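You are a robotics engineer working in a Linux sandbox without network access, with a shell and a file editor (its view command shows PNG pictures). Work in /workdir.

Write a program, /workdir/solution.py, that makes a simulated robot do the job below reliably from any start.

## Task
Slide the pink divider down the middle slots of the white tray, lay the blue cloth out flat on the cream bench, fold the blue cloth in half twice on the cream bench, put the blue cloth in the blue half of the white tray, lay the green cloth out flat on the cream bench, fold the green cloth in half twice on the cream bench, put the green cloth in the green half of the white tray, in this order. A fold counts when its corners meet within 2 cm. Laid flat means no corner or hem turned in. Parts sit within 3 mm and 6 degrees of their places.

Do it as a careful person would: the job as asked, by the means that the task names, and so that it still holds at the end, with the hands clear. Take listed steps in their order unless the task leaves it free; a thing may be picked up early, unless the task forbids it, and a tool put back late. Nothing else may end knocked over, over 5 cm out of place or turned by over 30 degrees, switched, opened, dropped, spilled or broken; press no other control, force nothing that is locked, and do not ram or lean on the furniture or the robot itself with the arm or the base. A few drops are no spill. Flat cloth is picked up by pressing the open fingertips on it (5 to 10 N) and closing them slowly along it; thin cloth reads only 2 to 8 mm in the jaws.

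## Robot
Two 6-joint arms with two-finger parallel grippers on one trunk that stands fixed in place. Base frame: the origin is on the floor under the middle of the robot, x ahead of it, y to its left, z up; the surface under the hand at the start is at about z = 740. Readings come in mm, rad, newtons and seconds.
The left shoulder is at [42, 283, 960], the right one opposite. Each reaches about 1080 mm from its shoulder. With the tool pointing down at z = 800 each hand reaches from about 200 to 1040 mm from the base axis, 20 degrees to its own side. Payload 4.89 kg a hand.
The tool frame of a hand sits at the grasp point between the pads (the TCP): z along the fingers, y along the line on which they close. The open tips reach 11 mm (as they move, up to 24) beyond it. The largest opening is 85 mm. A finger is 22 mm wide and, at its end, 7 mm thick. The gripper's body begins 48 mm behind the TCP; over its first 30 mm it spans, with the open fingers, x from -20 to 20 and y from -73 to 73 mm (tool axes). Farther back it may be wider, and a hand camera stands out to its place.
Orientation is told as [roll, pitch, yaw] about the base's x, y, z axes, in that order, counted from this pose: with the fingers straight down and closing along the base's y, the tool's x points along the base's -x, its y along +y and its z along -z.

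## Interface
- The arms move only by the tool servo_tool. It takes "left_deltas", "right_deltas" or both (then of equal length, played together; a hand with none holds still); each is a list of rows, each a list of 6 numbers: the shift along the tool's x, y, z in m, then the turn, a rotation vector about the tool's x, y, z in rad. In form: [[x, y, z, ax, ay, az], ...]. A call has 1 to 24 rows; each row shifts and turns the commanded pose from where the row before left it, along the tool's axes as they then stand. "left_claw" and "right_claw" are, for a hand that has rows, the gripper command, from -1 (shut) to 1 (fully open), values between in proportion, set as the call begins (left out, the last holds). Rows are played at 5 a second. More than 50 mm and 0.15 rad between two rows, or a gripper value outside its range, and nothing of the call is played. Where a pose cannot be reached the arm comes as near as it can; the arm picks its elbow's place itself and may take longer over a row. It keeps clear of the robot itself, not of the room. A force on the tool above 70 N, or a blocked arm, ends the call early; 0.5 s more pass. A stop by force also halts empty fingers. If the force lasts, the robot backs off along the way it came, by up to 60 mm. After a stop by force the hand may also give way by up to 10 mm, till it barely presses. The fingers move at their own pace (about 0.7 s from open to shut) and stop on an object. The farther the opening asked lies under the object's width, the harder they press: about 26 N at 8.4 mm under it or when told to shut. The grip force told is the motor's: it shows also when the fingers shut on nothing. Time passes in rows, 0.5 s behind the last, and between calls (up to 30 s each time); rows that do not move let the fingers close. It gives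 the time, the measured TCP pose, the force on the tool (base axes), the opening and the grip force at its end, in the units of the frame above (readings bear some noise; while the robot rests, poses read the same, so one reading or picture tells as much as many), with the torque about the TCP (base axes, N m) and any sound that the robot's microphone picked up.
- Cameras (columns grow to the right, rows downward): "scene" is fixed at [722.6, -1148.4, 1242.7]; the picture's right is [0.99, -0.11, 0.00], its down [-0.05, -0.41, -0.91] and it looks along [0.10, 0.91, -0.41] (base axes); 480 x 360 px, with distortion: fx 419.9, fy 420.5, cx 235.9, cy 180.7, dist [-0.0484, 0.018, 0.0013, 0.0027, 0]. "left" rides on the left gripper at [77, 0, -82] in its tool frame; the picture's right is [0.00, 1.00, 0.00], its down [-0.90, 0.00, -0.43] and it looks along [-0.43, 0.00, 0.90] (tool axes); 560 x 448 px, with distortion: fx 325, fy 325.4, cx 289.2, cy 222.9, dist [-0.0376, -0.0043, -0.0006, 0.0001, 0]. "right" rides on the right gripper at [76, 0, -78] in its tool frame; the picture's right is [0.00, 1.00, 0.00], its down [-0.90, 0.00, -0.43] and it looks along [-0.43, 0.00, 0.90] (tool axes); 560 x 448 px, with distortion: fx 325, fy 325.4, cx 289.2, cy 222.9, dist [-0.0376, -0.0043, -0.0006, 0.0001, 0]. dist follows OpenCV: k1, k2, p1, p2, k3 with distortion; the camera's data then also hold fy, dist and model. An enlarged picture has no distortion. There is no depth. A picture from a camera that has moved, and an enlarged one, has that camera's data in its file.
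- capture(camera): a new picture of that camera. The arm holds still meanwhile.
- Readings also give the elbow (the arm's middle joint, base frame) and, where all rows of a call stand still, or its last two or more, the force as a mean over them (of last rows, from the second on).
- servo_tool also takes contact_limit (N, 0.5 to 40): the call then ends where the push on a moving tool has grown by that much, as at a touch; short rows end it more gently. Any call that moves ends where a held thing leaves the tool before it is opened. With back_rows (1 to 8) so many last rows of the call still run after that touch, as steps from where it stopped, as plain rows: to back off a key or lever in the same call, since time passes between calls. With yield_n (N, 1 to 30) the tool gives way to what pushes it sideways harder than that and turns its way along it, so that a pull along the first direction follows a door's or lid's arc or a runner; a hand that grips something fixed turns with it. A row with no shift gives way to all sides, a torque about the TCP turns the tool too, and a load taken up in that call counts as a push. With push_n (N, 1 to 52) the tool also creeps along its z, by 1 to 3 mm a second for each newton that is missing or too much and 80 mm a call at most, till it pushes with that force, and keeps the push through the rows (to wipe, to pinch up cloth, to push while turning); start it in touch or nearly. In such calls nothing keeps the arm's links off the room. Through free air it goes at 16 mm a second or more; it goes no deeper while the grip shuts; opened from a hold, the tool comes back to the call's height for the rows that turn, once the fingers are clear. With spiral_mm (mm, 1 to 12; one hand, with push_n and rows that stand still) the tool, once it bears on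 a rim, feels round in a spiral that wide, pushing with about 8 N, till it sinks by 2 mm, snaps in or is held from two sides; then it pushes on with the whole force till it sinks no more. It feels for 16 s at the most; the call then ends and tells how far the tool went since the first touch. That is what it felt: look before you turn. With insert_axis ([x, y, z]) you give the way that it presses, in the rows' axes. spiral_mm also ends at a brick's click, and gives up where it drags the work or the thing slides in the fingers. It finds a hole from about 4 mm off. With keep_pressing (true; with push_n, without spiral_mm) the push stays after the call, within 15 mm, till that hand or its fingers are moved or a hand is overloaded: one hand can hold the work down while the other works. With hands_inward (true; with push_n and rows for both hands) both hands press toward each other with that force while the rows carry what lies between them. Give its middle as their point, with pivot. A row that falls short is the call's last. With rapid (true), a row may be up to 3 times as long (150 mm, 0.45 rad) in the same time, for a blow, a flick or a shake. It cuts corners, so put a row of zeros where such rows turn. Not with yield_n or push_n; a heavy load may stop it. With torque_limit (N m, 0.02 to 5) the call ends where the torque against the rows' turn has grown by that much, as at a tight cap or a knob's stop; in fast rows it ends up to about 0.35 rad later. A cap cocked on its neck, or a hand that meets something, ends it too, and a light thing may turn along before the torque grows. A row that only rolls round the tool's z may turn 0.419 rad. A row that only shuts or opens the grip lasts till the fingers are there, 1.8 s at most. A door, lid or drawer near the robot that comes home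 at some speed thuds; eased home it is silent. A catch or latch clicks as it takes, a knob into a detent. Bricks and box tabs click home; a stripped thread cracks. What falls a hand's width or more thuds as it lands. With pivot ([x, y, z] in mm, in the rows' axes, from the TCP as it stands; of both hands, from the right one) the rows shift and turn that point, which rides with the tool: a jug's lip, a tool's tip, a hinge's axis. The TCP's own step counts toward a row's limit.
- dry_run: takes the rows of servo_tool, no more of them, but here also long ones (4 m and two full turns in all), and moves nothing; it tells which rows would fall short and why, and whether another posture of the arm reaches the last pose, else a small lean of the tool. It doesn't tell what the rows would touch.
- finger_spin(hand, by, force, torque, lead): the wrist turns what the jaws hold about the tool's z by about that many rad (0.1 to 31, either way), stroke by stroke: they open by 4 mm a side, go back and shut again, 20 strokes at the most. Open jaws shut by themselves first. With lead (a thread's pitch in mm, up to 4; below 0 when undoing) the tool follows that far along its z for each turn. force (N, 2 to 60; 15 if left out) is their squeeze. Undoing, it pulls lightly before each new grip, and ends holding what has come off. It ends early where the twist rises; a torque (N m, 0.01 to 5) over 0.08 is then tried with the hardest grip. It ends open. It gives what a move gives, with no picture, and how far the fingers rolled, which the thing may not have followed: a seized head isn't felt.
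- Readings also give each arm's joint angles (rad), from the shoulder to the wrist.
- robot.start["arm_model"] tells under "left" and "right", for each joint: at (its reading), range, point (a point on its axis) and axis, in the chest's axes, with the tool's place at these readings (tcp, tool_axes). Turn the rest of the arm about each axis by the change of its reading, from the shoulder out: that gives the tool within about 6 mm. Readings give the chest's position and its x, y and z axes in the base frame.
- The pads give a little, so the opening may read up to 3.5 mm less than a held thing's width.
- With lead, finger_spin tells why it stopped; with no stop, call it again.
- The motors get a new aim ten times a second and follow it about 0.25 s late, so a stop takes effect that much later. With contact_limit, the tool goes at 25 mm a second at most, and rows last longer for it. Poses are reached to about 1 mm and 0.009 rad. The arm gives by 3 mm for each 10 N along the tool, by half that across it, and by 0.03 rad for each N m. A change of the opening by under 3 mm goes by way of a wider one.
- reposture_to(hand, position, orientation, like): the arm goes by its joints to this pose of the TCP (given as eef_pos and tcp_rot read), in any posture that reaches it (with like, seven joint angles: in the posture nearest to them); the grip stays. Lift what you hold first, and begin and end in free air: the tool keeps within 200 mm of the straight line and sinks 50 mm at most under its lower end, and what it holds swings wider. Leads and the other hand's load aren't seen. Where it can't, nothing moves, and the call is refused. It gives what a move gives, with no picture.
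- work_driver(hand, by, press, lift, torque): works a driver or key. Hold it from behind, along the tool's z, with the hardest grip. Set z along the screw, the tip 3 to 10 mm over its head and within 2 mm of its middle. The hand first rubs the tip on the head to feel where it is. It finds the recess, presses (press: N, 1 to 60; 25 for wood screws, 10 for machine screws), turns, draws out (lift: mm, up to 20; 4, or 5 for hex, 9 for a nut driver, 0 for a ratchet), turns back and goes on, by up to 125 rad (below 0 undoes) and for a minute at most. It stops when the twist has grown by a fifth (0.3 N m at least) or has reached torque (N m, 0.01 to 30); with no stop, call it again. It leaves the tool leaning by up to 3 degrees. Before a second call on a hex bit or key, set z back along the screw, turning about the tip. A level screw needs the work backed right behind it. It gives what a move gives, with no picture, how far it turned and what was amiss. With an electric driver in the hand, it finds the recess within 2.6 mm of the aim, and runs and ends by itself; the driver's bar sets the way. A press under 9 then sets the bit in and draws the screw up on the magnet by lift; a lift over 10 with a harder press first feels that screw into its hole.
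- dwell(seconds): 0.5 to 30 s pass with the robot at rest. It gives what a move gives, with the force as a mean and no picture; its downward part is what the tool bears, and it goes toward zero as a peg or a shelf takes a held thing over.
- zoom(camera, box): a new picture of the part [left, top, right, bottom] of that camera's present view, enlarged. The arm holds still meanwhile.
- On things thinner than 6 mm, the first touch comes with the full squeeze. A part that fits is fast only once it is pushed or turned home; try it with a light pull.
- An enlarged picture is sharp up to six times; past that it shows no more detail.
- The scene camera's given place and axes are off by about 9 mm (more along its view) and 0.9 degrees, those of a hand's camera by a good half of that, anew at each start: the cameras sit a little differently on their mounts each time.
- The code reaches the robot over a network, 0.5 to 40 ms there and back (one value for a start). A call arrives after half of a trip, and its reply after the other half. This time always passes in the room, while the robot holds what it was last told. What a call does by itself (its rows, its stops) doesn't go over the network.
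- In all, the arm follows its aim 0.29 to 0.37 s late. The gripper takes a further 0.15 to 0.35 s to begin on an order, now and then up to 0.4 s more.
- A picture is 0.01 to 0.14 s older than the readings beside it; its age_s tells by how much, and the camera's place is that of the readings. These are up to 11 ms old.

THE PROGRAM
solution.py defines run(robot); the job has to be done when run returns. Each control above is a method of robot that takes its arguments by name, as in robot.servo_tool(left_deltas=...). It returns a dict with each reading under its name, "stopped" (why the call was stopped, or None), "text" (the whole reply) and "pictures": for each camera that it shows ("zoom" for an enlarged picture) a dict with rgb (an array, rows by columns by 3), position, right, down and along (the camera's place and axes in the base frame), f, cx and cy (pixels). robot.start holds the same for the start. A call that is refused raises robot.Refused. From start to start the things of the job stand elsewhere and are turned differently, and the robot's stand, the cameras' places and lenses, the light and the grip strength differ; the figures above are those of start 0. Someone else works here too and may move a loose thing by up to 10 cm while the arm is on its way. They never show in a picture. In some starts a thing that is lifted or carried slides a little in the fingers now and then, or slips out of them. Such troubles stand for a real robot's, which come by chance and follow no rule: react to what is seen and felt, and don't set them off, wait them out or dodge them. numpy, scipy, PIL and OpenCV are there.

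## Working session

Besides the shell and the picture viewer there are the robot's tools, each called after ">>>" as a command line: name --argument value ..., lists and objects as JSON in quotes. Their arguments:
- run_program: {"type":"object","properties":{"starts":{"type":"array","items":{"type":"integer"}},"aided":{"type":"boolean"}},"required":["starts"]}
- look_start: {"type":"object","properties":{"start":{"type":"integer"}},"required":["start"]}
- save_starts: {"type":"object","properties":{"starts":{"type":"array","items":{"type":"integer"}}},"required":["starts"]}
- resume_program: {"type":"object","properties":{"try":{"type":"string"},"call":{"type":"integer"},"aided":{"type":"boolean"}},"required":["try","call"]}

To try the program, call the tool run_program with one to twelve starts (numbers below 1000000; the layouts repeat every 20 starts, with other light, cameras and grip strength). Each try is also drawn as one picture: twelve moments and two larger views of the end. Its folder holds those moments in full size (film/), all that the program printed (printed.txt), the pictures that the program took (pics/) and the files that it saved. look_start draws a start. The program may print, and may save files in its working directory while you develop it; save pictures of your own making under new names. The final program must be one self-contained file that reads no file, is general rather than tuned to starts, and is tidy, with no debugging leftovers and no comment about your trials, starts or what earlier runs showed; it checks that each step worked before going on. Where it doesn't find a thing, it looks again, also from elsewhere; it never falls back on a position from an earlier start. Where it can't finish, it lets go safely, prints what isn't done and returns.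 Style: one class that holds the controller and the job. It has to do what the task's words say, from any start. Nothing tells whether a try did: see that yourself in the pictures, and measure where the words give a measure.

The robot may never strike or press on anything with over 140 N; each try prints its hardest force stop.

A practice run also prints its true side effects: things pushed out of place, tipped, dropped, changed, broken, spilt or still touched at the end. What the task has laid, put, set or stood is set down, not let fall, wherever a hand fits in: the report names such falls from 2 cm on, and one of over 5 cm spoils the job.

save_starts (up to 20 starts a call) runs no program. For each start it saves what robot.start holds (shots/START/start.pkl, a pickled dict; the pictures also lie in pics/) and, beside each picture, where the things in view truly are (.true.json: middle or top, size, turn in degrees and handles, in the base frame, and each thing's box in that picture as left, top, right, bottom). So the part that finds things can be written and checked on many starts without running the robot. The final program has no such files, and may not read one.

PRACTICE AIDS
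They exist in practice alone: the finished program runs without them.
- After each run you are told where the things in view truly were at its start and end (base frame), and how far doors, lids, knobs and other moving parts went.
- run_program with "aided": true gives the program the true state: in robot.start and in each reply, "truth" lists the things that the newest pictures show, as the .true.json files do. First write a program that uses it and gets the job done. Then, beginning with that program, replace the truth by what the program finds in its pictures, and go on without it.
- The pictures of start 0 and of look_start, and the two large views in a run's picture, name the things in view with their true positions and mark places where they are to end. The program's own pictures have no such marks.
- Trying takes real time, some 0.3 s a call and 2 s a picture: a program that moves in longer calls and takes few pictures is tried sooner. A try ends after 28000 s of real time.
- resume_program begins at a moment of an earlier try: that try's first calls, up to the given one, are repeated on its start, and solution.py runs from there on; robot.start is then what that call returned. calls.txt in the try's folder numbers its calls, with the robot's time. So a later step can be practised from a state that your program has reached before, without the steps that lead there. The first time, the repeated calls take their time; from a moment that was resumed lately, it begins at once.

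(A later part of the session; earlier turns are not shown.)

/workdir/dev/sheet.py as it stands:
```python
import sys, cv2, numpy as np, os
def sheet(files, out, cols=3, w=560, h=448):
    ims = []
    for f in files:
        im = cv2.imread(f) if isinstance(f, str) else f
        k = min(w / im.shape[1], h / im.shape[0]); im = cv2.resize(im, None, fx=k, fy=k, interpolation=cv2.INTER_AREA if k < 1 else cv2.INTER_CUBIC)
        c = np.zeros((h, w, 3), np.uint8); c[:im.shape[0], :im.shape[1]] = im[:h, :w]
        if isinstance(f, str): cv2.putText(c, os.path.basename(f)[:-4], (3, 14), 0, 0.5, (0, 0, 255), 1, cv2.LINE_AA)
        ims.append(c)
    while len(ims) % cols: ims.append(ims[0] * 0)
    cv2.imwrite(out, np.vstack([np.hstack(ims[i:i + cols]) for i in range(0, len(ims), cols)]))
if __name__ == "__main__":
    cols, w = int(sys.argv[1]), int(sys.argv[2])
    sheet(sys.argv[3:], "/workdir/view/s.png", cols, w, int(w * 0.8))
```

>>> run_program --starts '[0,2,4,6,1,3]' --aided true

```text
start 0: the program ran to its end; ended at 188 s after 103 calls; force stops 0; side effects: blue wiper on the floor; picture: runs/023_start0/film.png
truly, at the start (base frame, mm): pink divider middle [882.0, -98.0, 769.0], turned -117.0 degrees; blue cloth middle [591.0, 192.0, 758.0], its own corners [[541.0, 289.0, 742.0], [538.0, 195.0, 741.0], [585.0, 93.0, 741.0], [669.0, 233.0, 742.0]], 31% lying open; cream bench top [768.0, -76.0, 740.0], turned -90.0 degrees; blue half of the white tray top [582.0, -386.0, 743.0], turned -90.0 degrees; green cloth middle [808.0, 244.0, 755.0], its own corners [[793.0, 214.0, 745.0], [809.0, 119.0, 741.0], [855.0, 172.0, 741.0], [855.0, 356.0, 741.0]], 37% lying open; green half of the white tray top [774.0, -386.0, 743.0], turned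 -90.0 degrees; white cloth tray middle [678.0, -386.0, 758.0], turned -90.0 degrees
truly, at the end (base frame, mm): pink divider middle [882.0, -98.0, 769.0], turned -117.0 degrees; blue cloth middle [478.0, 389.0, 9.0], its own corners [[503.0, 261.0, 1.0], [369.0, 450.0, 19.0], [390.0, 491.0, 6.0], [548.0, 365.0, 34.0]], 43% lying open; cream bench top [768.0, -76.0, 740.0], turned -90.0 degrees; blue half of the white tray top [582.0, -386.0, 743.0], turned -90.0 degrees; green cloth middle [808.0, 244.0, 755.0], its own corners [[793.0, 214.0, 745.0], [809.0, 119.0, 741.0], [855.0, 172.0, 741.0], [855.0, 356.0, 741.0]], 37% lying open; green half of the white tray top [774.0, -386.0, 743.0], turned -90.0 degrees; white cloth tray middle [678.0, -386.0, 758.0], turned -90.0 degrees

start 2: the program ran to its end; ended at 306 s after 155 calls; force stops 0; side effects: none; picture: runs/023_start2/film.png
truly, at the start (base frame, mm): pink divider middle [886.0, -69.0, 769.0], turned -53.0 degrees; blue cloth middle [591.0, 192.0, 758.0], its own corners [[541.0, 289.0, 742.0], [538.0, 195.0, 741.0], [585.0, 93.0, 741.0], [669.0, 233.0, 742.0]], 31% lying open; cream bench top [768.0, -76.0, 740.0], turned -90.0 degrees; blue half of the white tray top [582.0, -386.0, 743.0], turned -90.0 degrees; green cloth middle [808.0, 244.0, 755.0], its own corners [[793.0, 214.0, 745.0], [809.0, 119.0, 741.0], [855.0, 172.0, 741.0], [855.0, 356.0, 741.0]], 37% lying open; green half of the white tray top [774.0, -386.0, 743.0], turned -90.0 degrees; white cloth tray middle [678.0, -386.0, 758.0], turned -90.0 degrees
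truly, at the end (base frame, mm): pink divider middle [886.0, -69.0, 769.0], turned -53.0 degrees; blue cloth middle [650.0, -6.0, 744.0], its own corners [[761.0, -159.0, 747.0], [500.0, -106.0, 745.0], [602.0, 122.0, 741.0], [759.0, 65.0, 740.0]], 86% lying open; cream bench top [768.0, -76.0, 740.0], turned -90.0 degrees; blue half of the white tray top [582.0, -386.0, 743.0], turned -90.0 degrees; green cloth middle [808.0, 244.0, 755.0], its own corners [[793.0, 214.0, 745.0], [809.0, 119.0, 741.0], [855.0, 172.0, 741.0], [855.0, 356.0, 741.0]], 37% lying open; green half of the white tray top [774.0, -386.0, 743.0], turned -90.0 degrees; wooden stand middle [886.0, -69.0, 749.0], turned -53.0 degrees; white cloth tray middle [678.0, -386.0, 758.0], turned -90.0 degrees

start 4: the program ran to its end; ended at 293 s after 152 calls; force stops 0; side effects: none; picture: runs/023_start4/film.png
truly, at the start (base frame, mm): pink divider middle [907.0, -119.0, 769.0], turned -115.0 degrees; blue cloth middle [591.0, 192.0, 758.0], its own corners [[541.0, 290.0, 742.0], [538.0, 196.0, 741.0], [584.0, 94.0, 741.0], [669.0, 233.0, 742.0]], 31% lying open; cream bench top [768.0, -76.0, 740.0], turned -90.0 degrees; blue half of the white tray top [582.0, -386.0, 743.0], turned -90.0 degrees; green cloth middle [808.0, 245.0, 755.0], its own corners [[793.0, 214.0, 745.0], [809.0, 119.0, 741.0], [855.0, 172.0, 741.0], [855.0, 357.0, 741.0]], 37% lying open; green half of the white tray top [774.0, -386.0, 743.0], turned -90.0 degrees; white cloth tray middle [678.0, -386.0, 758.0], turned -90.0 degrees
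truly, at the end (base frame, mm): pink divider middle [907.0, -119.0, 769.0], turned -115.0 degrees; blue cloth middle [592.0, -99.0, 750.0], its own corners [[533.0, 50.0, 756.0], [569.0, -169.0, 744.0], [586.0, -172.0, 741.0], [573.0, -71.0, 741.0]], 32% lying open; cream bench top [768.0, -76.0, 740.0], turned -90.0 degrees; blue half of the white tray top [582.0, -386.0, 743.0], turned -90.0 degrees; green cloth middle [808.0, 245.0, 755.0], its own corners [[793.0, 214.0, 745.0], [809.0, 119.0, 741.0], [855.0, 172.0, 741.0], [855.0, 357.0, 741.0]], 37% lying open; green half of the white tray top [774.0, -386.0, 743.0], turned -90.0 degrees; white cloth tray middle [678.0, -386.0, 758.0], turned -90.0 degrees; wooden stand middle [907.0, -119.0, 749.0], turned -115.0 degrees

start 6: the program ran to its end; ended at 223 s after 128 calls; force stops 0; side effects: none; picture: runs/023_start6/film.png
truly, at the start (base frame, mm): pink divider middle [834.0, 20.0, 769.0], turned -71.0 degrees; blue cloth middle [591.0, 192.0, 758.0], its own corners [[541.0, 290.0, 742.0], [538.0, 196.0, 741.0], [584.0, 94.0, 741.0], [669.0, 233.0, 742.0]], 31% lying open; cream bench top [768.0, -76.0, 740.0], turned -90.0 degrees; blue half of the white tray top [582.0, -386.0, 743.0], turned -90.0 degrees; green cloth middle [808.0, 245.0, 755.0], its own corners [[793.0, 214.0, 745.0], [809.0, 119.0, 741.0], [855.0, 172.0, 741.0], [855.0, 357.0, 741.0]], 37% lying open; green half of the white tray top [774.0, -386.0, 743.0], turned -90.0 degrees; white cloth tray middle [678.0, -386.0, 758.0], turned -90.0 degrees; wooden stand middle [834.0, 20.0, 749.0], turned -71.0 degrees
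truly, at the end (base frame, mm): pink divider middle [834.0, 20.0, 769.0], turned -71.0 degrees; blue cloth middle [589.0, -7.0, 742.0], its own corners [[714.0, 127.0, 752.0], [451.0, 119.0, 741.0], [469.0, -153.0, 741.0], [723.0, -129.0, 743.0]], 96% lying open; cream bench top [768.0, -76.0, 740.0], turned -90.0 degrees; blue half of the white tray top [582.0, -386.0, 743.0], turned -90.0 degrees; green cloth middle [808.0, 245.0, 755.0], its own corners [[793.0, 214.0, 745.0], [809.0, 119.0, 741.0], [855.0, 172.0, 741.0], [855.0, 357.0, 741.0]], 37% lying open; green half of the white tray top [774.0, -386.0, 743.0], turned -90.0 degrees; wooden stand middle [834.0, 20.0, 749.0], turned -71.0 degrees; white cloth tray middle [678.0, -386.0, 758.0], turned -90.0 degrees

start 1: the program ran to its end; ended at 81 s after 46 calls; force stops 0; side effects: none; picture: runs/023_start1/film.png
truly, at the start (base frame, mm): pink divider middle [885.0, -176.0, 769.0], turned -54.0 degrees; blue cloth middle [591.0, 192.0, 758.0], its own corners [[541.0, 289.0, 742.0], [538.0, 195.0, 741.0], [585.0, 93.0, 741.0], [669.0, 233.0, 742.0]], 31% lying open; cream bench top [768.0, -76.0, 740.0], turned -90.0 degrees; blue half of the white tray top [582.0, -386.0, 743.0], turned -90.0 degrees; green cloth middle [808.0, 244.0, 755.0], its own corners [[793.0, 214.0, 745.0], [809.0, 119.0, 741.0], [855.0, 172.0, 741.0], [855.0, 356.0, 741.0]], 37% lying open; green half of the white tray top [774.0, -386.0, 743.0], turned -90.0 degrees; white cloth tray middle [678.0, -386.0, 758.0], turned -90.0 degrees; wooden stand middle [885.0, -176.0, 749.0], turned -54.0 degrees
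truly, at the end (base frame, mm): pink divider middle [885.0, -176.0, 769.0], turned -54.0 degrees; blue cloth middle [591.0, 192.0, 758.0], its own corners [[541.0, 289.0, 742.0], [538.0, 195.0, 741.0], [585.0, 93.0, 741.0], [669.0, 233.0, 742.0]], 31% lying open; cream bench top [768.0, -76.0, 740.0], turned -90.0 degrees; blue half of the white tray top [582.0, -387.0, 743.0], turned -90.0 degrees; green cloth middle [505.0, -201.0, 756.0], its own corners [[499.0, -245.0, 741.0], [552.0, -79.0, 743.0], [569.0, -190.0, 741.0], [458.0, -252.0, 741.0]], 29% lying open; green half of the white tray top [774.0, -386.0, 743.0], turned -90.0 degrees; white cloth tray middle [678.0, -387.0, 758.0], turned -90.0 degrees

start 3: the program ran to its end; ended at 78 s after 46 calls; force stops 0; side effects: none; picture: runs/023_start3/film.png
truly, at the start (base frame, mm): pink divider middle [910.0, -86.0, 769.0], turned -82.0 degrees; blue cloth middle [591.0, 192.0, 758.0], its own corners [[541.0, 290.0, 742.0], [538.0, 196.0, 741.0], [584.0, 94.0, 741.0], [669.0, 233.0, 742.0]], 31% lying open; cream bench top [768.0, -76.0, 740.0], turned -90.0 degrees; blue half of the white tray top [582.0, -386.0, 743.0], turned -90.0 degrees; green cloth middle [808.0, 245.0, 755.0], its own corners [[793.0, 214.0, 745.0], [809.0, 119.0, 741.0], [855.0, 172.0, 741.0], [855.0, 357.0, 741.0]], 37% lying open; green half of the white tray top [774.0, -386.0, 743.0], turned -90.0 degrees; white cloth tray middle [678.0, -386.0, 758.0], turned -90.0 degrees; wooden stand middle [910.0, -86.0, 749.0], turned -82.0 degrees; orange club t-shirt middle [671.0, 648.0, 785.0], its own corners (two of the hem, then the upper outer ends) [[630.0, 577.0, 742.0], [656.0, 616.0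, 741.0], [789.0, 590.0, 745.0], [702.0, 583.0, 744.0]], the middle of its top edge [697.0, 646.0, 841.0], 14% lying open
truly, at the end (base frame, mm): pink divider middle [910.0, -86.0, 769.0], turned -82.0 degrees; blue cloth middle [591.0, 192.0, 758.0], its own corners [[541.0, 290.0, 742.0], [538.0, 196.0, 741.0], [584.0, 94.0, 741.0], [669.0, 233.0, 742.0]], 31% lying open; cream bench top [768.0, -76.0, 740.0], turned -90.0 degrees; blue half of the white tray top [582.0, -386.0, 743.0], turned -90.0 degrees; green cloth middle [509.0, -211.0, 758.0], its own corners [[507.0, -230.0, 741.0], [539.0, -77.0, 741.0], [558.0, -156.0, 741.0], [458.0, -264.0, 741.0]], 26% lying open; green half of the white tray top [774.0, -386.0, 743.0], turned -90.0 degrees; white cloth tray middle [678.0, -386.0, 758.0], turned -90.0 degrees
```

```bash
cd /workdir; for d in runs/023_start{0,2,1}; do echo == $d; cut -c1-200 $d/log.txt | head -60; done
```

```text
== runs/023_start0
[20 35s w51] [615.  -30.  740.9] [590.    0.  740.9]
[22 37s w54]   TRUE look [[541, 289, 742], [538, 195, 741], [585, 93, 741], [669, 233, 742]] 0.31 796.0 [ 94.1 112.3 163.3 139.7]
[22 37s w54] quad [218.8 157.2 182.6  74.2] [258.4 194. ] 31.8
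[22 37s w54]    cand [670. 232.] 0.8 [89.8  3.1  0.3] c3:1
[22 37s w54]    cand [503.6 196.1] 1.1 [93.6  2.8  0.4] c1:34
[22 37s w54]    cand [651.5  67.5] 3.8 [71.4  3.6  0.9] c2:71
[22 37s w54]    cand [585.9 297. ] 4.7 [88.6  5.   0.6] c0:46
[22 37s w54]    cand [589.6  95.1] 6.0 [104.6   2.1   1.2] c2:5
[22 37s w54]    cand [542.7 292.6] 9.7 [112.4   3.6   0.6] c0:4
[25 44s w62]  corner right [639.8  81.8] 22.3 [129.2   1.7   0.5] moved [-11.7  14.2] TRUE c2:56
[30 52s w88] pinched r:[631.  109.  741.5] F[-0.1  0.   5.8] w1.9 g25.8 
[33 56s w106]  corner left [496.8 204.1] 0.3 [91.2  2.2  0.2] moved [-6.8  7.9] TRUE c1:34
[38 68s w179] pinched l:[525.4 212.4 742.2] F[ 0.9 -0.2  7.8] w5.7 g5.6 
[39 70s w190] lost l:[528.  215.6 803.4] F[ 0.4 -0.2 -0.1] w0.0 g21.0 r:[618.7 121.4 811.1] F[-0.1 -1.1  0.3] w1.9 g25.8 stopped in row 5 (left hand): the held thing left the tool; the commanded pose 
[39 70s w190] TROUBLE RuntimeError('the cloth slipped from the fingers')
[49 90s w264]   TRUE look [[590, 52, 748], [540, 39, 740], [553, -199, 741], [604, -54, 740]] 0.34 791.0 [ 52.3 238.4 153.7 107.2]
[49 90s w264] quad [324.8 198.3  64.3 172.9] [259.6 204.8] 41.3
[49 90s w264]    cand [683.1 -51.8] 8.4 [113.    2.1   0.2] c3:79
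[49 90s w264]    cand [ 574.  -218.6] 9.4 [85.3  4.5  2. ] c2:29
[49 90s w264]    cand [542.  48.] 24.5 [129.8   3.7   0.6] c1:9
[49 90s w264]    cand [ 596.4 -203.6] 39.1 [137.6   5.8   0.9] c2:44
[49 90s w264]    cand [ 555.4 -197.9] 93.2 [146.   11.9   2. ] c2:3
[49 90s w264]    cand [588.   48.6] 1481.9 [169.4  57.9   2.5] c0:4
[52 96s w272]  corner right [683.8 -52.8] 4.5 [105.9   1.5   0.3] moved [ 0.7 -1.1] TRUE c3:80
[57 104s w294] pinched r:[656.8 -54.1 741.5] F[ 0.1 -0.1  6.2] w0.0 g20.9 
[59 108s w305] lost r:[ 593.4  -77.2 1137.9] F[-0.5 -0.1  0.2] w0.0 g21.1 
[59 108s w305] TROUBLE RuntimeError('the cloth slipped from the fingers')
[61 114s w312]   TRUE look [[589, 55, 748], [540, 39, 740], [552, -199, 741], [606, -54, 741]] 0.36 792.0 [ 52.2 238.3 154.7 110.5]
[61 114s w312] quad [265.5  65.5 248.  181.3] [230.7 318.3] 38.0
[61 114s w312]    cand [ 555.7 -199. ] 0.4 [88.3  1.2  0.5] c2:4
[61 114s w312]    cand [689.7 -52.4] 2.2 [97.2  3.   0.5] c3:84
[61 114s w312]    cand [ 601.  -223.6] 21.0 [50.   7.6  0.4] c2:55
[61 114s w312]    cand [542.8  46.4] 25.5 [132.2   2.7   0.3] c1:8
[61 114s w312]    cand [ 616.7 -201.7] 112.5 [157.1  12.6   0.9] c2:65
[61 114s w312]    cand [588.2  50.5] 197.4 [157.7  19.1   1.9] c0:5
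[63 116s w316]  corner right [ 554.2 -198.9] 0.1 [88.2  1.9  0.3] moved [-1.5  0.1] TRUE c2:2
[68 124s w340] pinched r:[ 574.6 -179.4  742. ] F[ 0.2 -0.5  7.6] w2.5 g25.9 
[74 139s w402]   TRUE kite 241 [[592, 65, 747], [557, 14, 741], [584, -215, 760], [622, 11, 752]] 0.32 785.0 [ 62.1 231.4 229.3  62. ]
[74 139s w402]    cand [594.4  61.7] 1.0 3.2 [99.   1.5  1. ] c0:4
[74 139s w402]    cand [531.4  40.2] 0.94 7.7 [111.7   2.3   0.3] c1:37
[74 139s w402]    cand [667.9   1.7] 0.81 8.9 [111.5   3.4   0.6] c3:47
[74 139s w402]    cand [632.3  45.3] 0.95 25.9 [124.8   4.2   2. ] c3:36
[74 139s w402]    cand [561.9  44.9] 0.94 70655.2 [178.9 400.4   1.9] c1:31
[76 142s w416]  corner left [668.8   3.2] 2.7 [98.7  3.   0.6] moved [0.9 1.5] TRUE c3:47
[81 151s w460] pinched l:[643.1  -6.8 741.7] F[0.1 0.5 7.8] w1.1 g26.0 
[83 155s w487] taut 183 l:[ 440.    63.6 1053.8] F[ 0.7 -1.3 -0.6] w0.7 g25.2 r:[ 440.5 -123.4 1055.3] F[ 0.1  0.7 -1.4] w1.9 g26.0 stopped in row 3 (left hand): the force on the tool changed by as mu
[85 160s w506] lost l:[724.7  62.7 747.6] F[ 0.1 -0.6 -0.8] w0.7 g25.7 r:[ 720.6 -122.   749.7] F[0.7 1.2 1. ] w2.3 g25.7 
[85 160s w506] TROUBLE RuntimeError('the cloth slipped from the fingers')
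[103 188s w568] CRASH find_cloth:538 < flatten:693 < main:928 < run:922 RuntimeError('the blue cloth was not found')
== runs/023_start2
[20 35s w52] [620.  -31.  739.2] [590.    0.  739.2]
[22 37s w55]   TRUE look [[541, 289, 742], [538, 195, 741], [585, 93, 741], [669, 233, 742]] 0.31 796.0 [ 94.1 112.3 163.3 139.7]
[22 37s w55] quad [218.6 158.5 181.7  72.4] [257.  193.9] 32.8
[22 37s w55]    cand [671.1 233.8] 0.5 [90.4  2.7  0.3] c3:2
[22 37s w55]    cand [505.  196.8] 0.8 [93.   2.6  0.3] c1:33
[22 37s w55]    cand [653.7  68.9] 3.5 [70.4  3.1  1. ] c2:73
[22 37s w55]    cand [590.3  96.9] 4.0 [101.3   1.1   1. ] c2:7
[22 37s w55]    cand [588.  297.6] 4.9 [89.8  5.1  0.6] c0:48
[22 37s w55]    cand [544.9 294.9] 7.1 [110.2   2.5   0.5] c0:7
[25 44s w63]  corner right [639.8  82.9] 23.7 [130.6   1.5   0.4] moved [-13.9  14. ] TRUE c2:56
[30 52s w90] pinched r:[631.9 110.2 741.2] F[-0.1  0.1  5.8] w2.0 g32.1 
[33 56s w110]  corner left [497.3 205.1] 0.3 [90.8  2.   0.2] moved [-7.7  8.3] TRUE c1:35
[38 68s w181] pinched l:[525.5 212.3 742.2] F[ 1.1 -0.   7.6] w6.2 g4.3 
[39 70s w194] lost l:[529.  215.4 801.7] F[ 2.7  0.5 -2.7] w0.0 g24.3 r:[620.3 122.2 806.9] F[ 2.9 -0.9 -3.4] w2.0 g32.1 stopped in row 5 (left hand): the held thing left the tool; the commanded pose 
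[39 70s w194] TROUBLE RuntimeError('the cloth slipped from the fingers')
[49 90s w267]   TRUE look [[623, 93, 745], [538, -28, 741], [555, -192, 741], [544, -89, 741]] 0.42 789.0 [147.9 164.9 103.6 198.4]
[49 90s w267] quad [163.9 101.4 363.4 230. ] [315.4 259.5] 87.0
[49 90s w267]    cand [621.9  92.1] 0.2 [82.7  0.5  0.2] c0:1
[49 90s w267]    cand [502.2  21.6] 4.3 [101.3   3.    0.9] c1:61
[49 90s w267]    cand [664.   27.4] 26.6 [133.2   0.3   0.4] c0:77
[49 90s w267]    cand [492.8 -21. ] 39.3 [142.9   0.6   0.7] c1:46
[49 90s w267]    cand [ 562.3 -189.8] 40.5 [141.4   4.    1.2] c2:8
[49 90s w267]    cand [ 599.5 -231.7] 108.7 [26.9 16.2  0.5] c2:60
[52 97s w276]  corner left [623.6  92.6] 0.0 [85.6  1.1  0.1] moved [1.8 0.5] TRUE c0:1
[57 105s w293] pinched l:[619.5  65.1 741.3] F[-0.1  0.3  6.9] w1.8 g31.6 
[63 119s w348]   TRUE kite 325 [[591, 199, 771], [563, 15, 741], [641, -145, 741], [562, -24, 741]] 0.42 781.0 [188.5 178.  144.5 226.9]
[63 119s w348]    cand [ 640.3 -142.6] 1.0 0.3 [91.3  1.1  0.2] c2:3
[63 119s w348]    cand [664.6 -66.9] 0.79 9.5 [86.8  6.2  1. ] c2:82
[63 119s w348]    cand [503.  -15.2] 0.66 36.0 [140.9   1.4   0.2] c3:60
[63 119s w348]    cand [512.7 -70.8] 0.81 44.2 [138.7   6.6   1. ] c3:68
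[63 119s w348]    cand [639.8 -45.6] 0.71 149.3 [171.1  12.7   2.7] c3:81
[66 126s w371]  corner right [662.9 -67.3] 3.5 [91.7  4.4  0.6] moved [-1.7 -0.5] TRUE c2:81
[71 134s w402] pinched r:[641.2 -83.8 742.4] F[-0.9  0.3  6.5] w1.3 g32.2 
[71 134s w402] TROUBLE StopIteration()
[76 144s w435]   TRUE look [[594, 208, 750], [562, 17, 741], [658, -142, 745], [562, -20, 741]] 0.42 770.0 [193.9 185.8 155.3 230.4]
[76 144s w435] quad [251.7 159.1 361.7  78. ] [322.2 315.1] 23.7
[76 144s w435]    cand [ 659.6 -138.3] 0.1 [89.2  1.2  0.2] c2:4
[76 144s w435]    cand [672. -67.] 7.2 [100.4   5.    0.8] c2:76
[76 144s w435]    cand [595.4 208.8] 12.9 [49.1  5.4  0.5] c0:2
[76 144s w435]    cand [515.2 -27.7] 40.4 [143.6   2.6   0.7] c3:47
[76 144s w435]    cand [529.1 -76.7] 50.1 [143.3   6.5   1.1] c3:66
[79 151s w444]  corner right [ 657.5 -139.2] 1.0 [95.7  1.   0.1] moved [-2.1 -0.9] TRUE c2:3
[84 159s w467] pinched r:[ 644.5 -114.3  741.2] F[-0.1 -0.5  6.9] w2.4 g31.4 
[90 174s w529]   TRUE kite 308 [[611, 123, 747], [563, -3, 741], [588, -211, 766], [576, 23, 746]] 0.36 779.0 [135.  211.  235.2 106. ]
[90 174s w529]    cand [627.9 105.8] 0.94 13.8 [113.5   3.    1.7] c0:24
[90 174s w529]    cand [528.3   3.9] 0.63 30.8 [135.7   3.3   0.7] c1:35
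[90 174s w529]    cand [609.6 124.9] 0.99 47.8 [68.6 10.8  2.7] c0:2
[90 174s w529]    cand [586.7 109. ] 0.94 52.7 [149.    2.8   1.8] c0:28
[90 174s w529]    cand [540.8  40.7] 0.73 53.9 [150.3   4.1   1.3] c3:39
[90 174s w529]    cand [560.   69.9] 0.82 55.5 [138.8   8.1   1.9] c3:50
[92 176s w540] TROUBLE RuntimeError('the corner is no longer there')
[96 182s w550]   TRUE look [[611, 124, 747], [563, -3, 741], [596, -213, 748], [576, 23, 746]] 0.36 779.0 [135.9 212.7 236.9 106.9]
[96 182s w550] quad [251.5 128.8 259.6 160.1] [193.3 364.8] 41.1
[96 182s w550]    cand [626.2 109.3] 8.8 [108.6   1.5   1.4] c0:21
[96 182s w550]    cand [560.9  76.6] 18.3 [120.8   2.9   1.6] c3:56
[96 182s w550]    cand [ 597.9 -209.6] 22.2 [31.8  5.8  0.3] c2:4
[96 182s w550]    cand [528.    8.8] 39.3 [139.4   4.9   1. ] c1:37
[96 182s w550]    cand [607.5 125.8] 43.2 [66.1  9.8  3. ] c0:4
[96 182s w550]    cand [585.3 111.6] 50.5 [146.1   4.    1.9] c0:29
[99 190s w559]  corner left [622.9 103.4] 24.3 [120.4   5.1   2. ] moved [-3.3 -5.9] TRUE c0:24
== runs/023_start1
[20 35s w52] [619.  -97.  739.7] [ 589.  -112.   739.7]
[22 37s w55]   TRUE look [[793, 214, 745], [809, 119, 741], [855, 172, 741], [855, 356, 741]] 0.37 788.0 [ 96.4  70.2 184.  155. ]
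[22 37s w55] quad [203.4 144.1 178.  181.3] [184.6 301.8] 34.0
[22 37s w55]    cand [809.  120.2] 1.6 [98.   2.1  0.2] c1:1
[22 37s w55]    cand [855.2 370.6] 7.4 [68.6  5.5  0.2] c3:15
[22 37s w55]    cand [747.5 161.4] 12.8 [116.9   3.4   0.7] c0:70
[22 37s w55]    cand [729.7 239.7] 41.5 [144.7   0.7   0.5] c0:68
[22 37s w55]    cand [861.3 174. ] 77.3 [140.3  10.6   2.5] c2:7
[22 37s w55]    cand [741.3 200.9] 1910.9 [172.3  65.8   2.6] c0:53
[24 41s w60]  corner left [809.  118.8] 1.8 [98.8  2.   0.2] moved [-0.  -1.4] TRUE c1:0
[29 49s w78] pinched l:[801.6 144.9 741.1] F[ 0.5 -0.2  5.8] w0.1 g24.1 
[31 51s w85] lost l:[801.5 145.6 751.1] F[ 0.9 -0.5  0.6] w0.1 g24.4 stopped in row 3 (left hand): the held thing left the tool; the commanded pose is now the 
[31 51s w85] TROUBLE RuntimeError('the cloth slipped from the fingers')
[33 55s w90]   TRUE look [[792, 212, 745], [812, 111, 741], [871, 174, 745], [855, 356, 741]] 0.38 787.0 [103.   86.4 182.7 157.2]
[33 55s w90] quad [199.8 135.7 177.  184. ] [198.8 285.7] 29.1
[33 55s w90]    cand [812.1 112.6] 1.0 [75.4  2.8  0.2] c1:2
[33 55s w90]    cand [855.4 371.3] 4.6 [71.2  4.7  0.3] c3:15
[33 55s w90]    cand [874.2 176.4] 6.4 [104.8   4.    0.6] c2:4
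[33 55s w90]    cand [755.8 151.1] 11.5 [117.2   2.4   0.3] c1:69
[33 55s w90]    cand [740. 201.] 120.1 [154.2  13.5   2. ] c0:53
[33 55s w90]    cand [753.7 177.6] 317.6 [210.1  18.7   2.2] c0:52
[35 59s w96]  corner left [812.4 111. ] 0.8 [75.5  2.5  0.2] moved [ 0.2 -1.6] TRUE c1:0
[40 67s w118] pinched l:[806.4 138.5 741.3] F[ 0.6 -0.1  7.6] w2.0 g30.8 
[44 78s w156] TROUBLE RuntimeError('the left hand cannot reach')
[46 81s w164] CRASH move:226 < rise:217 < let_go:562 < put_down:575 < flatten:710 < main:928 < run:922 RuntimeError('the left hand cannot reach')
```

```bash
cd /workdir; for d in runs/023_start{4,6}; do echo == $d; grep -v cand $d/log.txt | cut -c1-170 | tail -n +9; done; grep -v cand runs/023_start2/log.txt | cut -c1-170 | tail -22; python3 dev/sheet.py 6 320 $(ls runs/023_start6/pics/*.png | tail -n +14)
```

```text
== runs/023_start4
[47 79s w245]   TRUE look [[532, 91, 753], [545, -2, 741], [487, -74, 743], [675, -111, 743]] 0.41 785.0 [ 94.7  92.5 191.6 247.7]
[47 79s w245] quad [2023.6  201.3  294.1 1731.4] [ 295.1 1988.6] 1762.3
[49 83s w250]  corner left [568.5 115.4] 4.8 [70.2  4.7  0.4] moved [0.1 0.6] TRUE c0:44
[54 92s w278] pinched l:[561.7  87.7 741.5] F[0.6 0.3 7.1] w2.3 g44.3 
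[57 97s w303]  corner right [683.  -96.1] 0.8 [93.2  2.6  0.3] moved [ 7.6 15.2] TRUE c3:1
[62 105s w329] pinched r:[658.8 -83.1 741.1] F[0.4 0.2 6.1] w0.0 g35.8 
[63 108s w345] lost l:[ 442.8   57.8 1055.1] F[-0.2 -0.1 -1.3] w2.3 g43.7 r:[ 443.2 -122.4 1050.1] F[ 0.3  0.8 -0.3] w0.0 g35.4 
[63 108s w345] TROUBLE RuntimeError('the cloth slipped from the fingers')
[71 128s w423]   TRUE look [[580, 198, 769], [568, 15, 743], [588, -131, 741], [627, 51, 742]] 0.34 775.0 [185.2 147.4 186.1 156.7]
[71 128s w423] quad [339.2 122.6 309.4  56. ] [370.1 295.9] 48.5
[73 131s w428]  corner right [ 589.4 -129.4] 0.1 [89.5  1.4  0.2] moved [ 0.3 -1.3] TRUE c2:2
[78 140s w452] pinched r:[ 594.6 -101.2  741.3] F[ 0.8 -0.7  7.1] w2.0 g44.0 
[84 153s w517]   TRUE kite 309 [[565, 129, 744], [697, 24, 763], [592, -210, 765], [563, 6, 742]] 0.5 775.0 [169.7 256.5 219.1 123. ]
[86 157s w532]  corner left [692.8  21.4] 16.2 [123.1   1.8   0.3] moved [-9.1 -1.3] TRUE c1:5
[91 165s w563] pinched l:[671.9   3.5 741.3] F[-0.1 -0.5  5.9] w0.1 g35.9 
[92 168s w582] lost l:[ 442.3   67.1 1050.9] F[ 0.2  0.9 -0.3] w0.1 g35.6 r:[ 441.  -132.2 1054.9] F[0.  0.1 0.1] w2.0 g43.6 
[92 168s w582] TROUBLE RuntimeError('the cloth slipped from the fingers')
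[100 188s w658]   TRUE look [[577, 151, 744], [656, -11, 742], [593, -214, 752], [555, 39, 741]] 0.38 779.0 [180.2 212.8 256.1 114.2]
[100 188s w658] quad [320.   28.8 313.4  81.4] [291.3 345.8] inf
[102 192s w664]  corner left [581.2 151.4] 1.3 [93.2  3.2  0.4] moved [ 2.6 -1.1] TRUE c0:4
[107 200s w689] pinched l:[583.  122.7 741.4] F[0.4 0.2 6.8] w1.0 g43.6 
[113 216s w751]   TRUE kite 337 [[580, 214, 758], [564, -26, 743], [574, -156, 747], [673, 19, 750]] 0.43 765.0 [241.  130.4 201.1 216.2]
[115 220s w764]  corner right [670.9  18.8] 0.6 [93.7  2.   0.2] moved [-1.7 -0.7] TRUE c3:2
[120 228s w795] pinched r:[643.3  21.9 741.5] F[ 0.3 -0.5  7.7] w1.2 g44.0 
[122 233s w817] taut 192 l:[ 442.7   65.9 1054.8] F[-0.2 -2.   0.7] w1.0 g44.0 r:[ 443.1 -130.1 1053.5] F[ 0.9  0.7 -0.2] w1.2 g43.3 stopped in row 8 (left hand): the for
[129 246s w858]   TRUE look [[753, 80, 753], [585, -111, 749], [635, -141, 741], [590, -34, 744]] 0.4 776.0 [254.4  58.9 116.1 199.1]
[129 246s w858] quad [202.4 174.4 157.  222.1] [311.  202.5] 50.1
[131 249s w862]  corner right [ 596.3 -153.2] 2.0 [99.7  1.7  0.2] moved [8.  2.8] TRUE c2:41
[136 262s w905] pinched r:[ 607.9 -126.5  743.1] F[-0.5  0.1  7.3] w6.0 g6.3 
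[142 278s w989]   TRUE kite 247 [[565, 63, 756], [582, -169, 751], [598, -173, 740], [575, -74, 740]] 0.33 777.0 [232.7  19.8 101.6 138.3]
[144 281s w1005]  corner left [519.4 -69.1] 26.8 [133.4   1.9   0.3] moved [3.4 7.6] TRUE c3:56
[149 289s w1046] pinched l:[547.8 -69.5 741.7] F[ 0.8 -1.9  7.8] w1.6 g43.8 
[149 289s w1046] TROUBLE StopIteration()
[152 293s w1067] CRASH flatten:711 < main:928 < run:922 RuntimeError('the blue cloth would not lie flat')
== runs/023_start6
[47 82s w264]   TRUE look [[580, 144, 768], [501, 31, 741], [453, -44, 744], [658, -96, 742]] 0.47 786.0 [140.5  89.1 211.5 253.7]
[47 82s w264] quad [131.1 201.  285.2 192.6] [314.4 218.9] 36.7
[49 85s w270]  corner left [585.2 140.4] 1.4 [94.6  3.1  0.3] moved [ 2.  -1.3] TRUE c0:6
[54 92s w286] pinched l:[580.7 113.4 742.6] F[-0.2  0.3  0.1] w0.0 g20.7 
[55 93s w287] lost l:[586.3  96.6 768.2] F[-0.8  0.1  0.2] w0.0 g20.0 
[55 93s w287] TROUBLE RuntimeError('the cloth slipped from the fingers')
[57 97s w294]   TRUE look [[573, 152, 758], [501, 31, 741], [453, -44, 745], [658, -96, 742]] 0.47 785.0 [141.8  89.1 211.5 262.6]
[57 97s w294] quad [126.2 206.6 305.5 206.4] [328.2 216.6] 40.5
[60 103s w303]  corner left [576.1 144. ] 5.7 [84.9  5.3  0.8] moved [  4.9 -12. ] TRUE c0:9
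[65 111s w324] pinched l:[576.2 115.7 741.3] F[0.3 0.1 6.4] w2.0 g24.1 
[68 117s w346]  corner right [661.9 -91. ] 0.9 [94.   2.4  0.4] moved [4.8 6.4] TRUE c3:2
[73 125s w375] pinched r:[638.3 -76.3 741.1] F[-0.1 -0.   6.5] w1.6 g24.5 
[75 130s w397] taut 196 l:[ 411.9   98.8 1056.2] F[ 0.1 -0.4  0.2] w2.0 g25.3 r:[ 411.5 -101.3 1053.5] F[-0.3  0.8  0.4] w1.6 g25.0 stopped in row 5 (right hand): the for
[82 142s w437]   TRUE look [[730, 130, 746], [486, 58, 743], [458, -124, 745], [706, -138, 741]] 0.81 771.0 [254.4 184.2 248.4 269.1]
[82 142s w437] quad [195.9 257.  256.3 274.7] [387.8 302.5] 22.9
[84 146s w442]  corner right [ 705.3 -137.8] 5.0 [76.   4.6  0.9] moved [ 1.1 -1.3] TRUE c3:1
[89 154s w465] pinched r:[ 696.4 -110.5  741.3] F[-0.8 -0.3  8.2] w1.9 g24.7 
[92 160s w485]  corner left [730.7 130.5] 0.1 [89.5  1.9  0.2] moved [0.6 2.4] TRUE c0:2
[97 167s w511] pinched l:[713.3 108.3 741.2] F[-0.6 -0.7  8.3] w1.9 g25.4 
[99 172s w533] taut 206 l:[ 413.   105.1 1053.2] F[-0.7 -1.9  0.6] w1.9 g25.1 r:[ 412.5 -105.3 1057.4] F[-0.3  1.6  0.2] w1.7 g25.0 stopped in row 4 (left hand): the forc
[106 184s w570]   TRUE look [[718, 134, 755], [461, 122, 741], [479, -150, 741], [742, -106, 741]] 0.93 758.0 [257.7 272.6 266.7 241.6]
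[106 184s w570] quad [274.  247.1 258.8 267. ] [381.5 358. ] 18.3
[108 189s w576]  corner right [ 741.7 -107. ] 0.3 [91.7  1.5  0.1] moved [ 1.2 -0.2] TRUE c3:1
[113 198s w596] pinched r:[715.7 -97.6 741.5] F[0.5 0.1 6.1] w2.1 g24.9 
[116 203s w615]  corner left [727.5 128. ] 5.3 [105.5   3.4   0.4] moved [ 4.8 -6.2] TRUE c0:2
[121 211s w644] pinched l:[709.8 106.9 741.2] F[-0.9  0.8  6.2] w1.7 g25.3 
[123 216s w665] taut 194 l:[ 411.8   98.5 1053.8] F[-0.4 -1.  -0.7] w1.7 g24.8 r:[ 411.7  -99.8 1055.4] F[-0.3  1.9  0.1] w1.5 g24.9 stopped in row 4 (left hand): the for
[128 223s w698] CRASH flatten:711 < main:928 < run:922 RuntimeError('the blue cloth would not lie flat')
[76 144s w435] quad [251.7 159.1 361.7  78. ] [322.2 315.1] 23.7
[79 151s w444]  corner right [ 657.5 -139.2] 1.0 [95.7  1.   0.1] moved [-2.1 -0.9] TRUE c2:3
[84 159s w467] pinched r:[ 644.5 -114.3  741.2] F[-0.1 -0.5  6.9] w2.4 g31.4 
[90 174s w529]   TRUE kite 308 [[611, 123, 747], [563, -3, 741], [588, -211, 766], [576, 23, 746]] 0.36 779.0 [135.  211.  235.2 106. ]
[92 176s w540] TROUBLE RuntimeError('the corner is no longer there')
[96 182s w550]   TRUE look [[611, 124, 747], [563, -3, 741], [596, -213, 748], [576, 23, 746]] 0.36 779.0 [135.9 212.7 236.9 106.9]
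[96 182s w550] quad [251.5 128.8 259.6 160.1] [193.3 364.8] 41.1
[99 190s w559]  corner left [622.9 103.4] 24.3 [120.4   5.1   2. ] moved [-3.3 -5.9] TRUE c0:24
[104 202s w614] pinched l:[601.9  84.9 742.8] F[0.4 0.7 6.9] w5.1 g4.6 
[110 217s w680]   TRUE kite 269 [[643, 163, 767], [674, 101, 752], [572, -91, 741], [596, 26, 744]] 0.35 781.0 [ 70.9 217.7 119.5 146.7]
[112 221s w696]  corner right [621.8  19.7] 59.7 [142.9   8.3   1.5] moved [-2.5  3.4] TRUE c3:27
[117 230s w736] pinched r:[595.1  25.9 742.2] F[-0.2 -0.7  6.7] w1.9 g32.1 
[119 235s w764] taut 181 l:[ 445.1   61.4 1054.2] F[-0.3 -1.8 -1. ] w1.6 g31.1 r:[ 444.5 -123.5 1051.9] F[ 0.1  1.5 -1.5] w1.9 g31.7 stopped in row 9 (right hand): the fo
[126 248s w808]   TRUE look [[739, 114, 741], [708, -42, 741], [654, -117, 741], [564, -50, 741]] 0.55 778.0 [159.1  92.4 112.2 239.8]
[126 248s w808] quad [224.1  81.8 288.9 309.3] [360.2 230.9] 43.8
[129 255s w816]  corner right [739.8 114.1] 0.1 [84.   1.5  0.2] moved [ 0.9 -1.1] TRUE c0:1
[134 262s w836] pinched r:[737.5  87.  741.2] F[0.5 0.7 7.8] w1.7 g32.1 
[141 282s w904]   TRUE kite 330 [[590, -201, 767], [638, 33, 741], [540, 148, 748], [643, 31, 741]] 0.45 771.0 [240.3 151.3 156.  239.4]
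[143 285s w914]  corner left [650.6  49.2] 34.0 [137.1   4.3   0.6] moved [-5.8 -0.8] TRUE c3:20
[148 294s w945] pinched l:[631.1  28.7 742.1] F[ 0.2 -0.2  4.6] w1.4 g31.3 
[150 298s w964] taut 215 l:[ 445.9   78.6 1052.6] F[-1.  -0.9  0.1] w1.4 g32.0 r:[ 445.1 -139.9 1054.7] F[-0.4  2.2  0.2] w1.7 g31.8 stopped in row 4 (right hand): the fo
[155 306s w1003] CRASH flatten:711 < main:928 < run:922 RuntimeError('the blue cloth would not lie flat')
```

View /workdir/view/s.png

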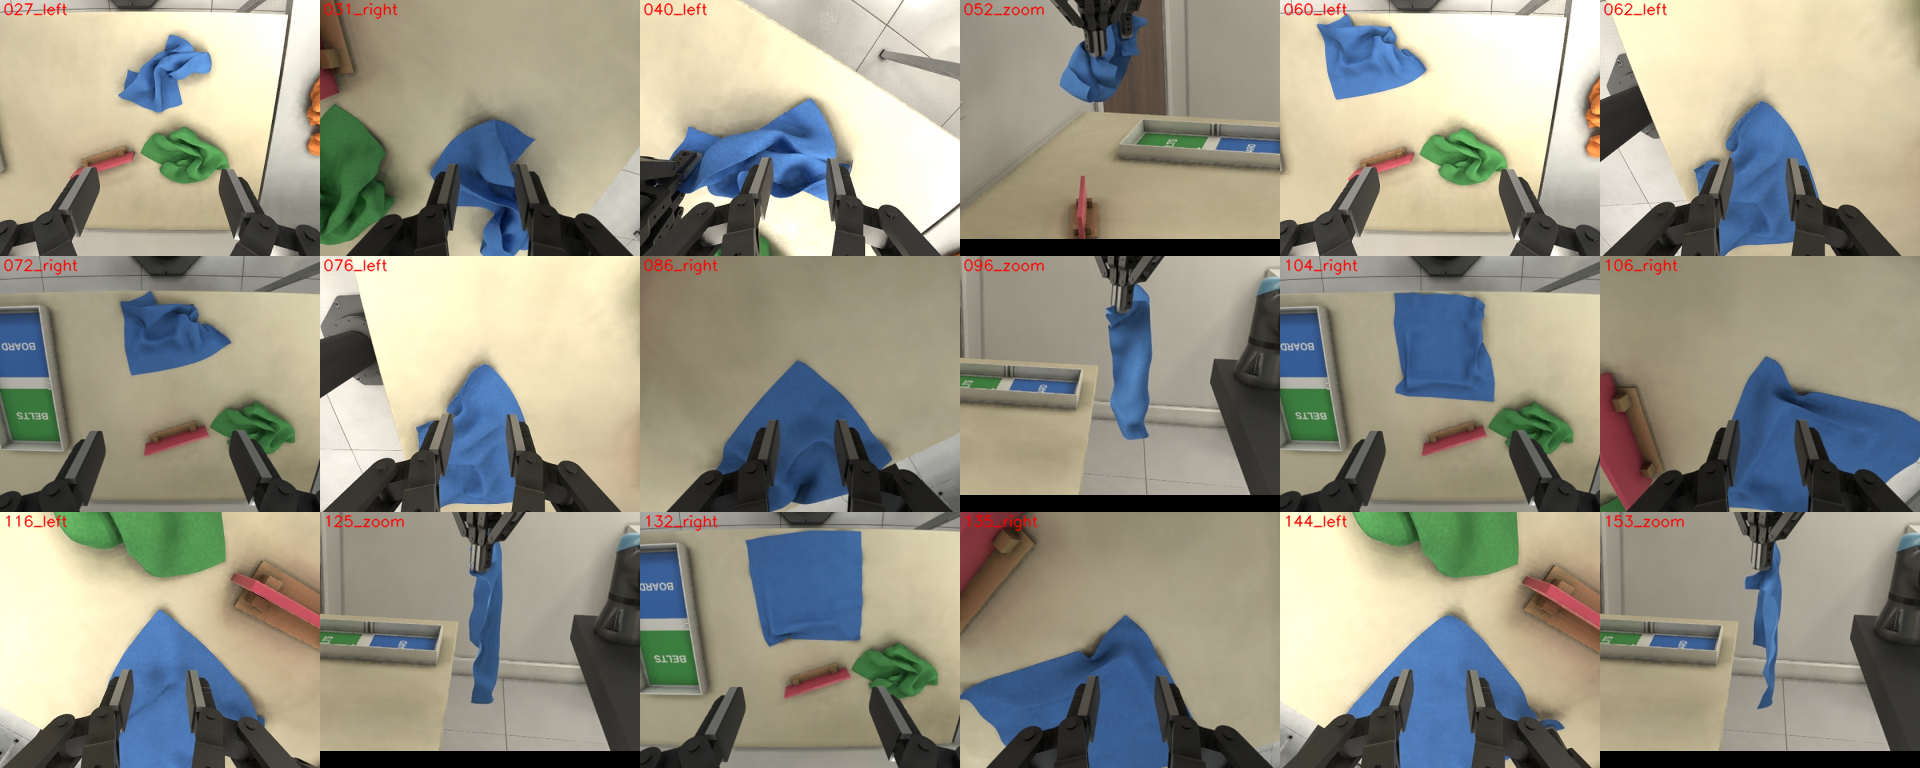

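```bash
cd /workdir; ls runs/023_start6/film | tail -4; ls runs/023_start4/pics/*.png | tail -n +14 | xargs -n1 basename | tr '\n' ' '; python3 dev/sheet.py 6 320 $(ls runs/023_start4/pics/*.png | tail -n +18) $(ls runs/023_start1/pics/*.png | tail -n 3); grep -n "" runs/023_start6/calls.txt | sed -n '100,104p' | cut -c1-250
```

```text
08_142s.png
09_170s.png
10_189s.png
11_223s.png
027_left.png 031_right.png 040_left.png 051_zoom.png 059_left.png 061_left.png 072_right.png 089_right.png 092_right.png 105_left.png 107_left.png 125_right.png 127_left.png 140_right.png 142_right.png 151_zoom.png 158_left.png 160_right.png 173_left.png 176_left.png 100:100 171.8 s zoom
101:101 175.9 s servo_tool
102:102 177.1 s servo_tool
103:103 178.6 s servo_tool
104:104 179.6 s servo_tool
```

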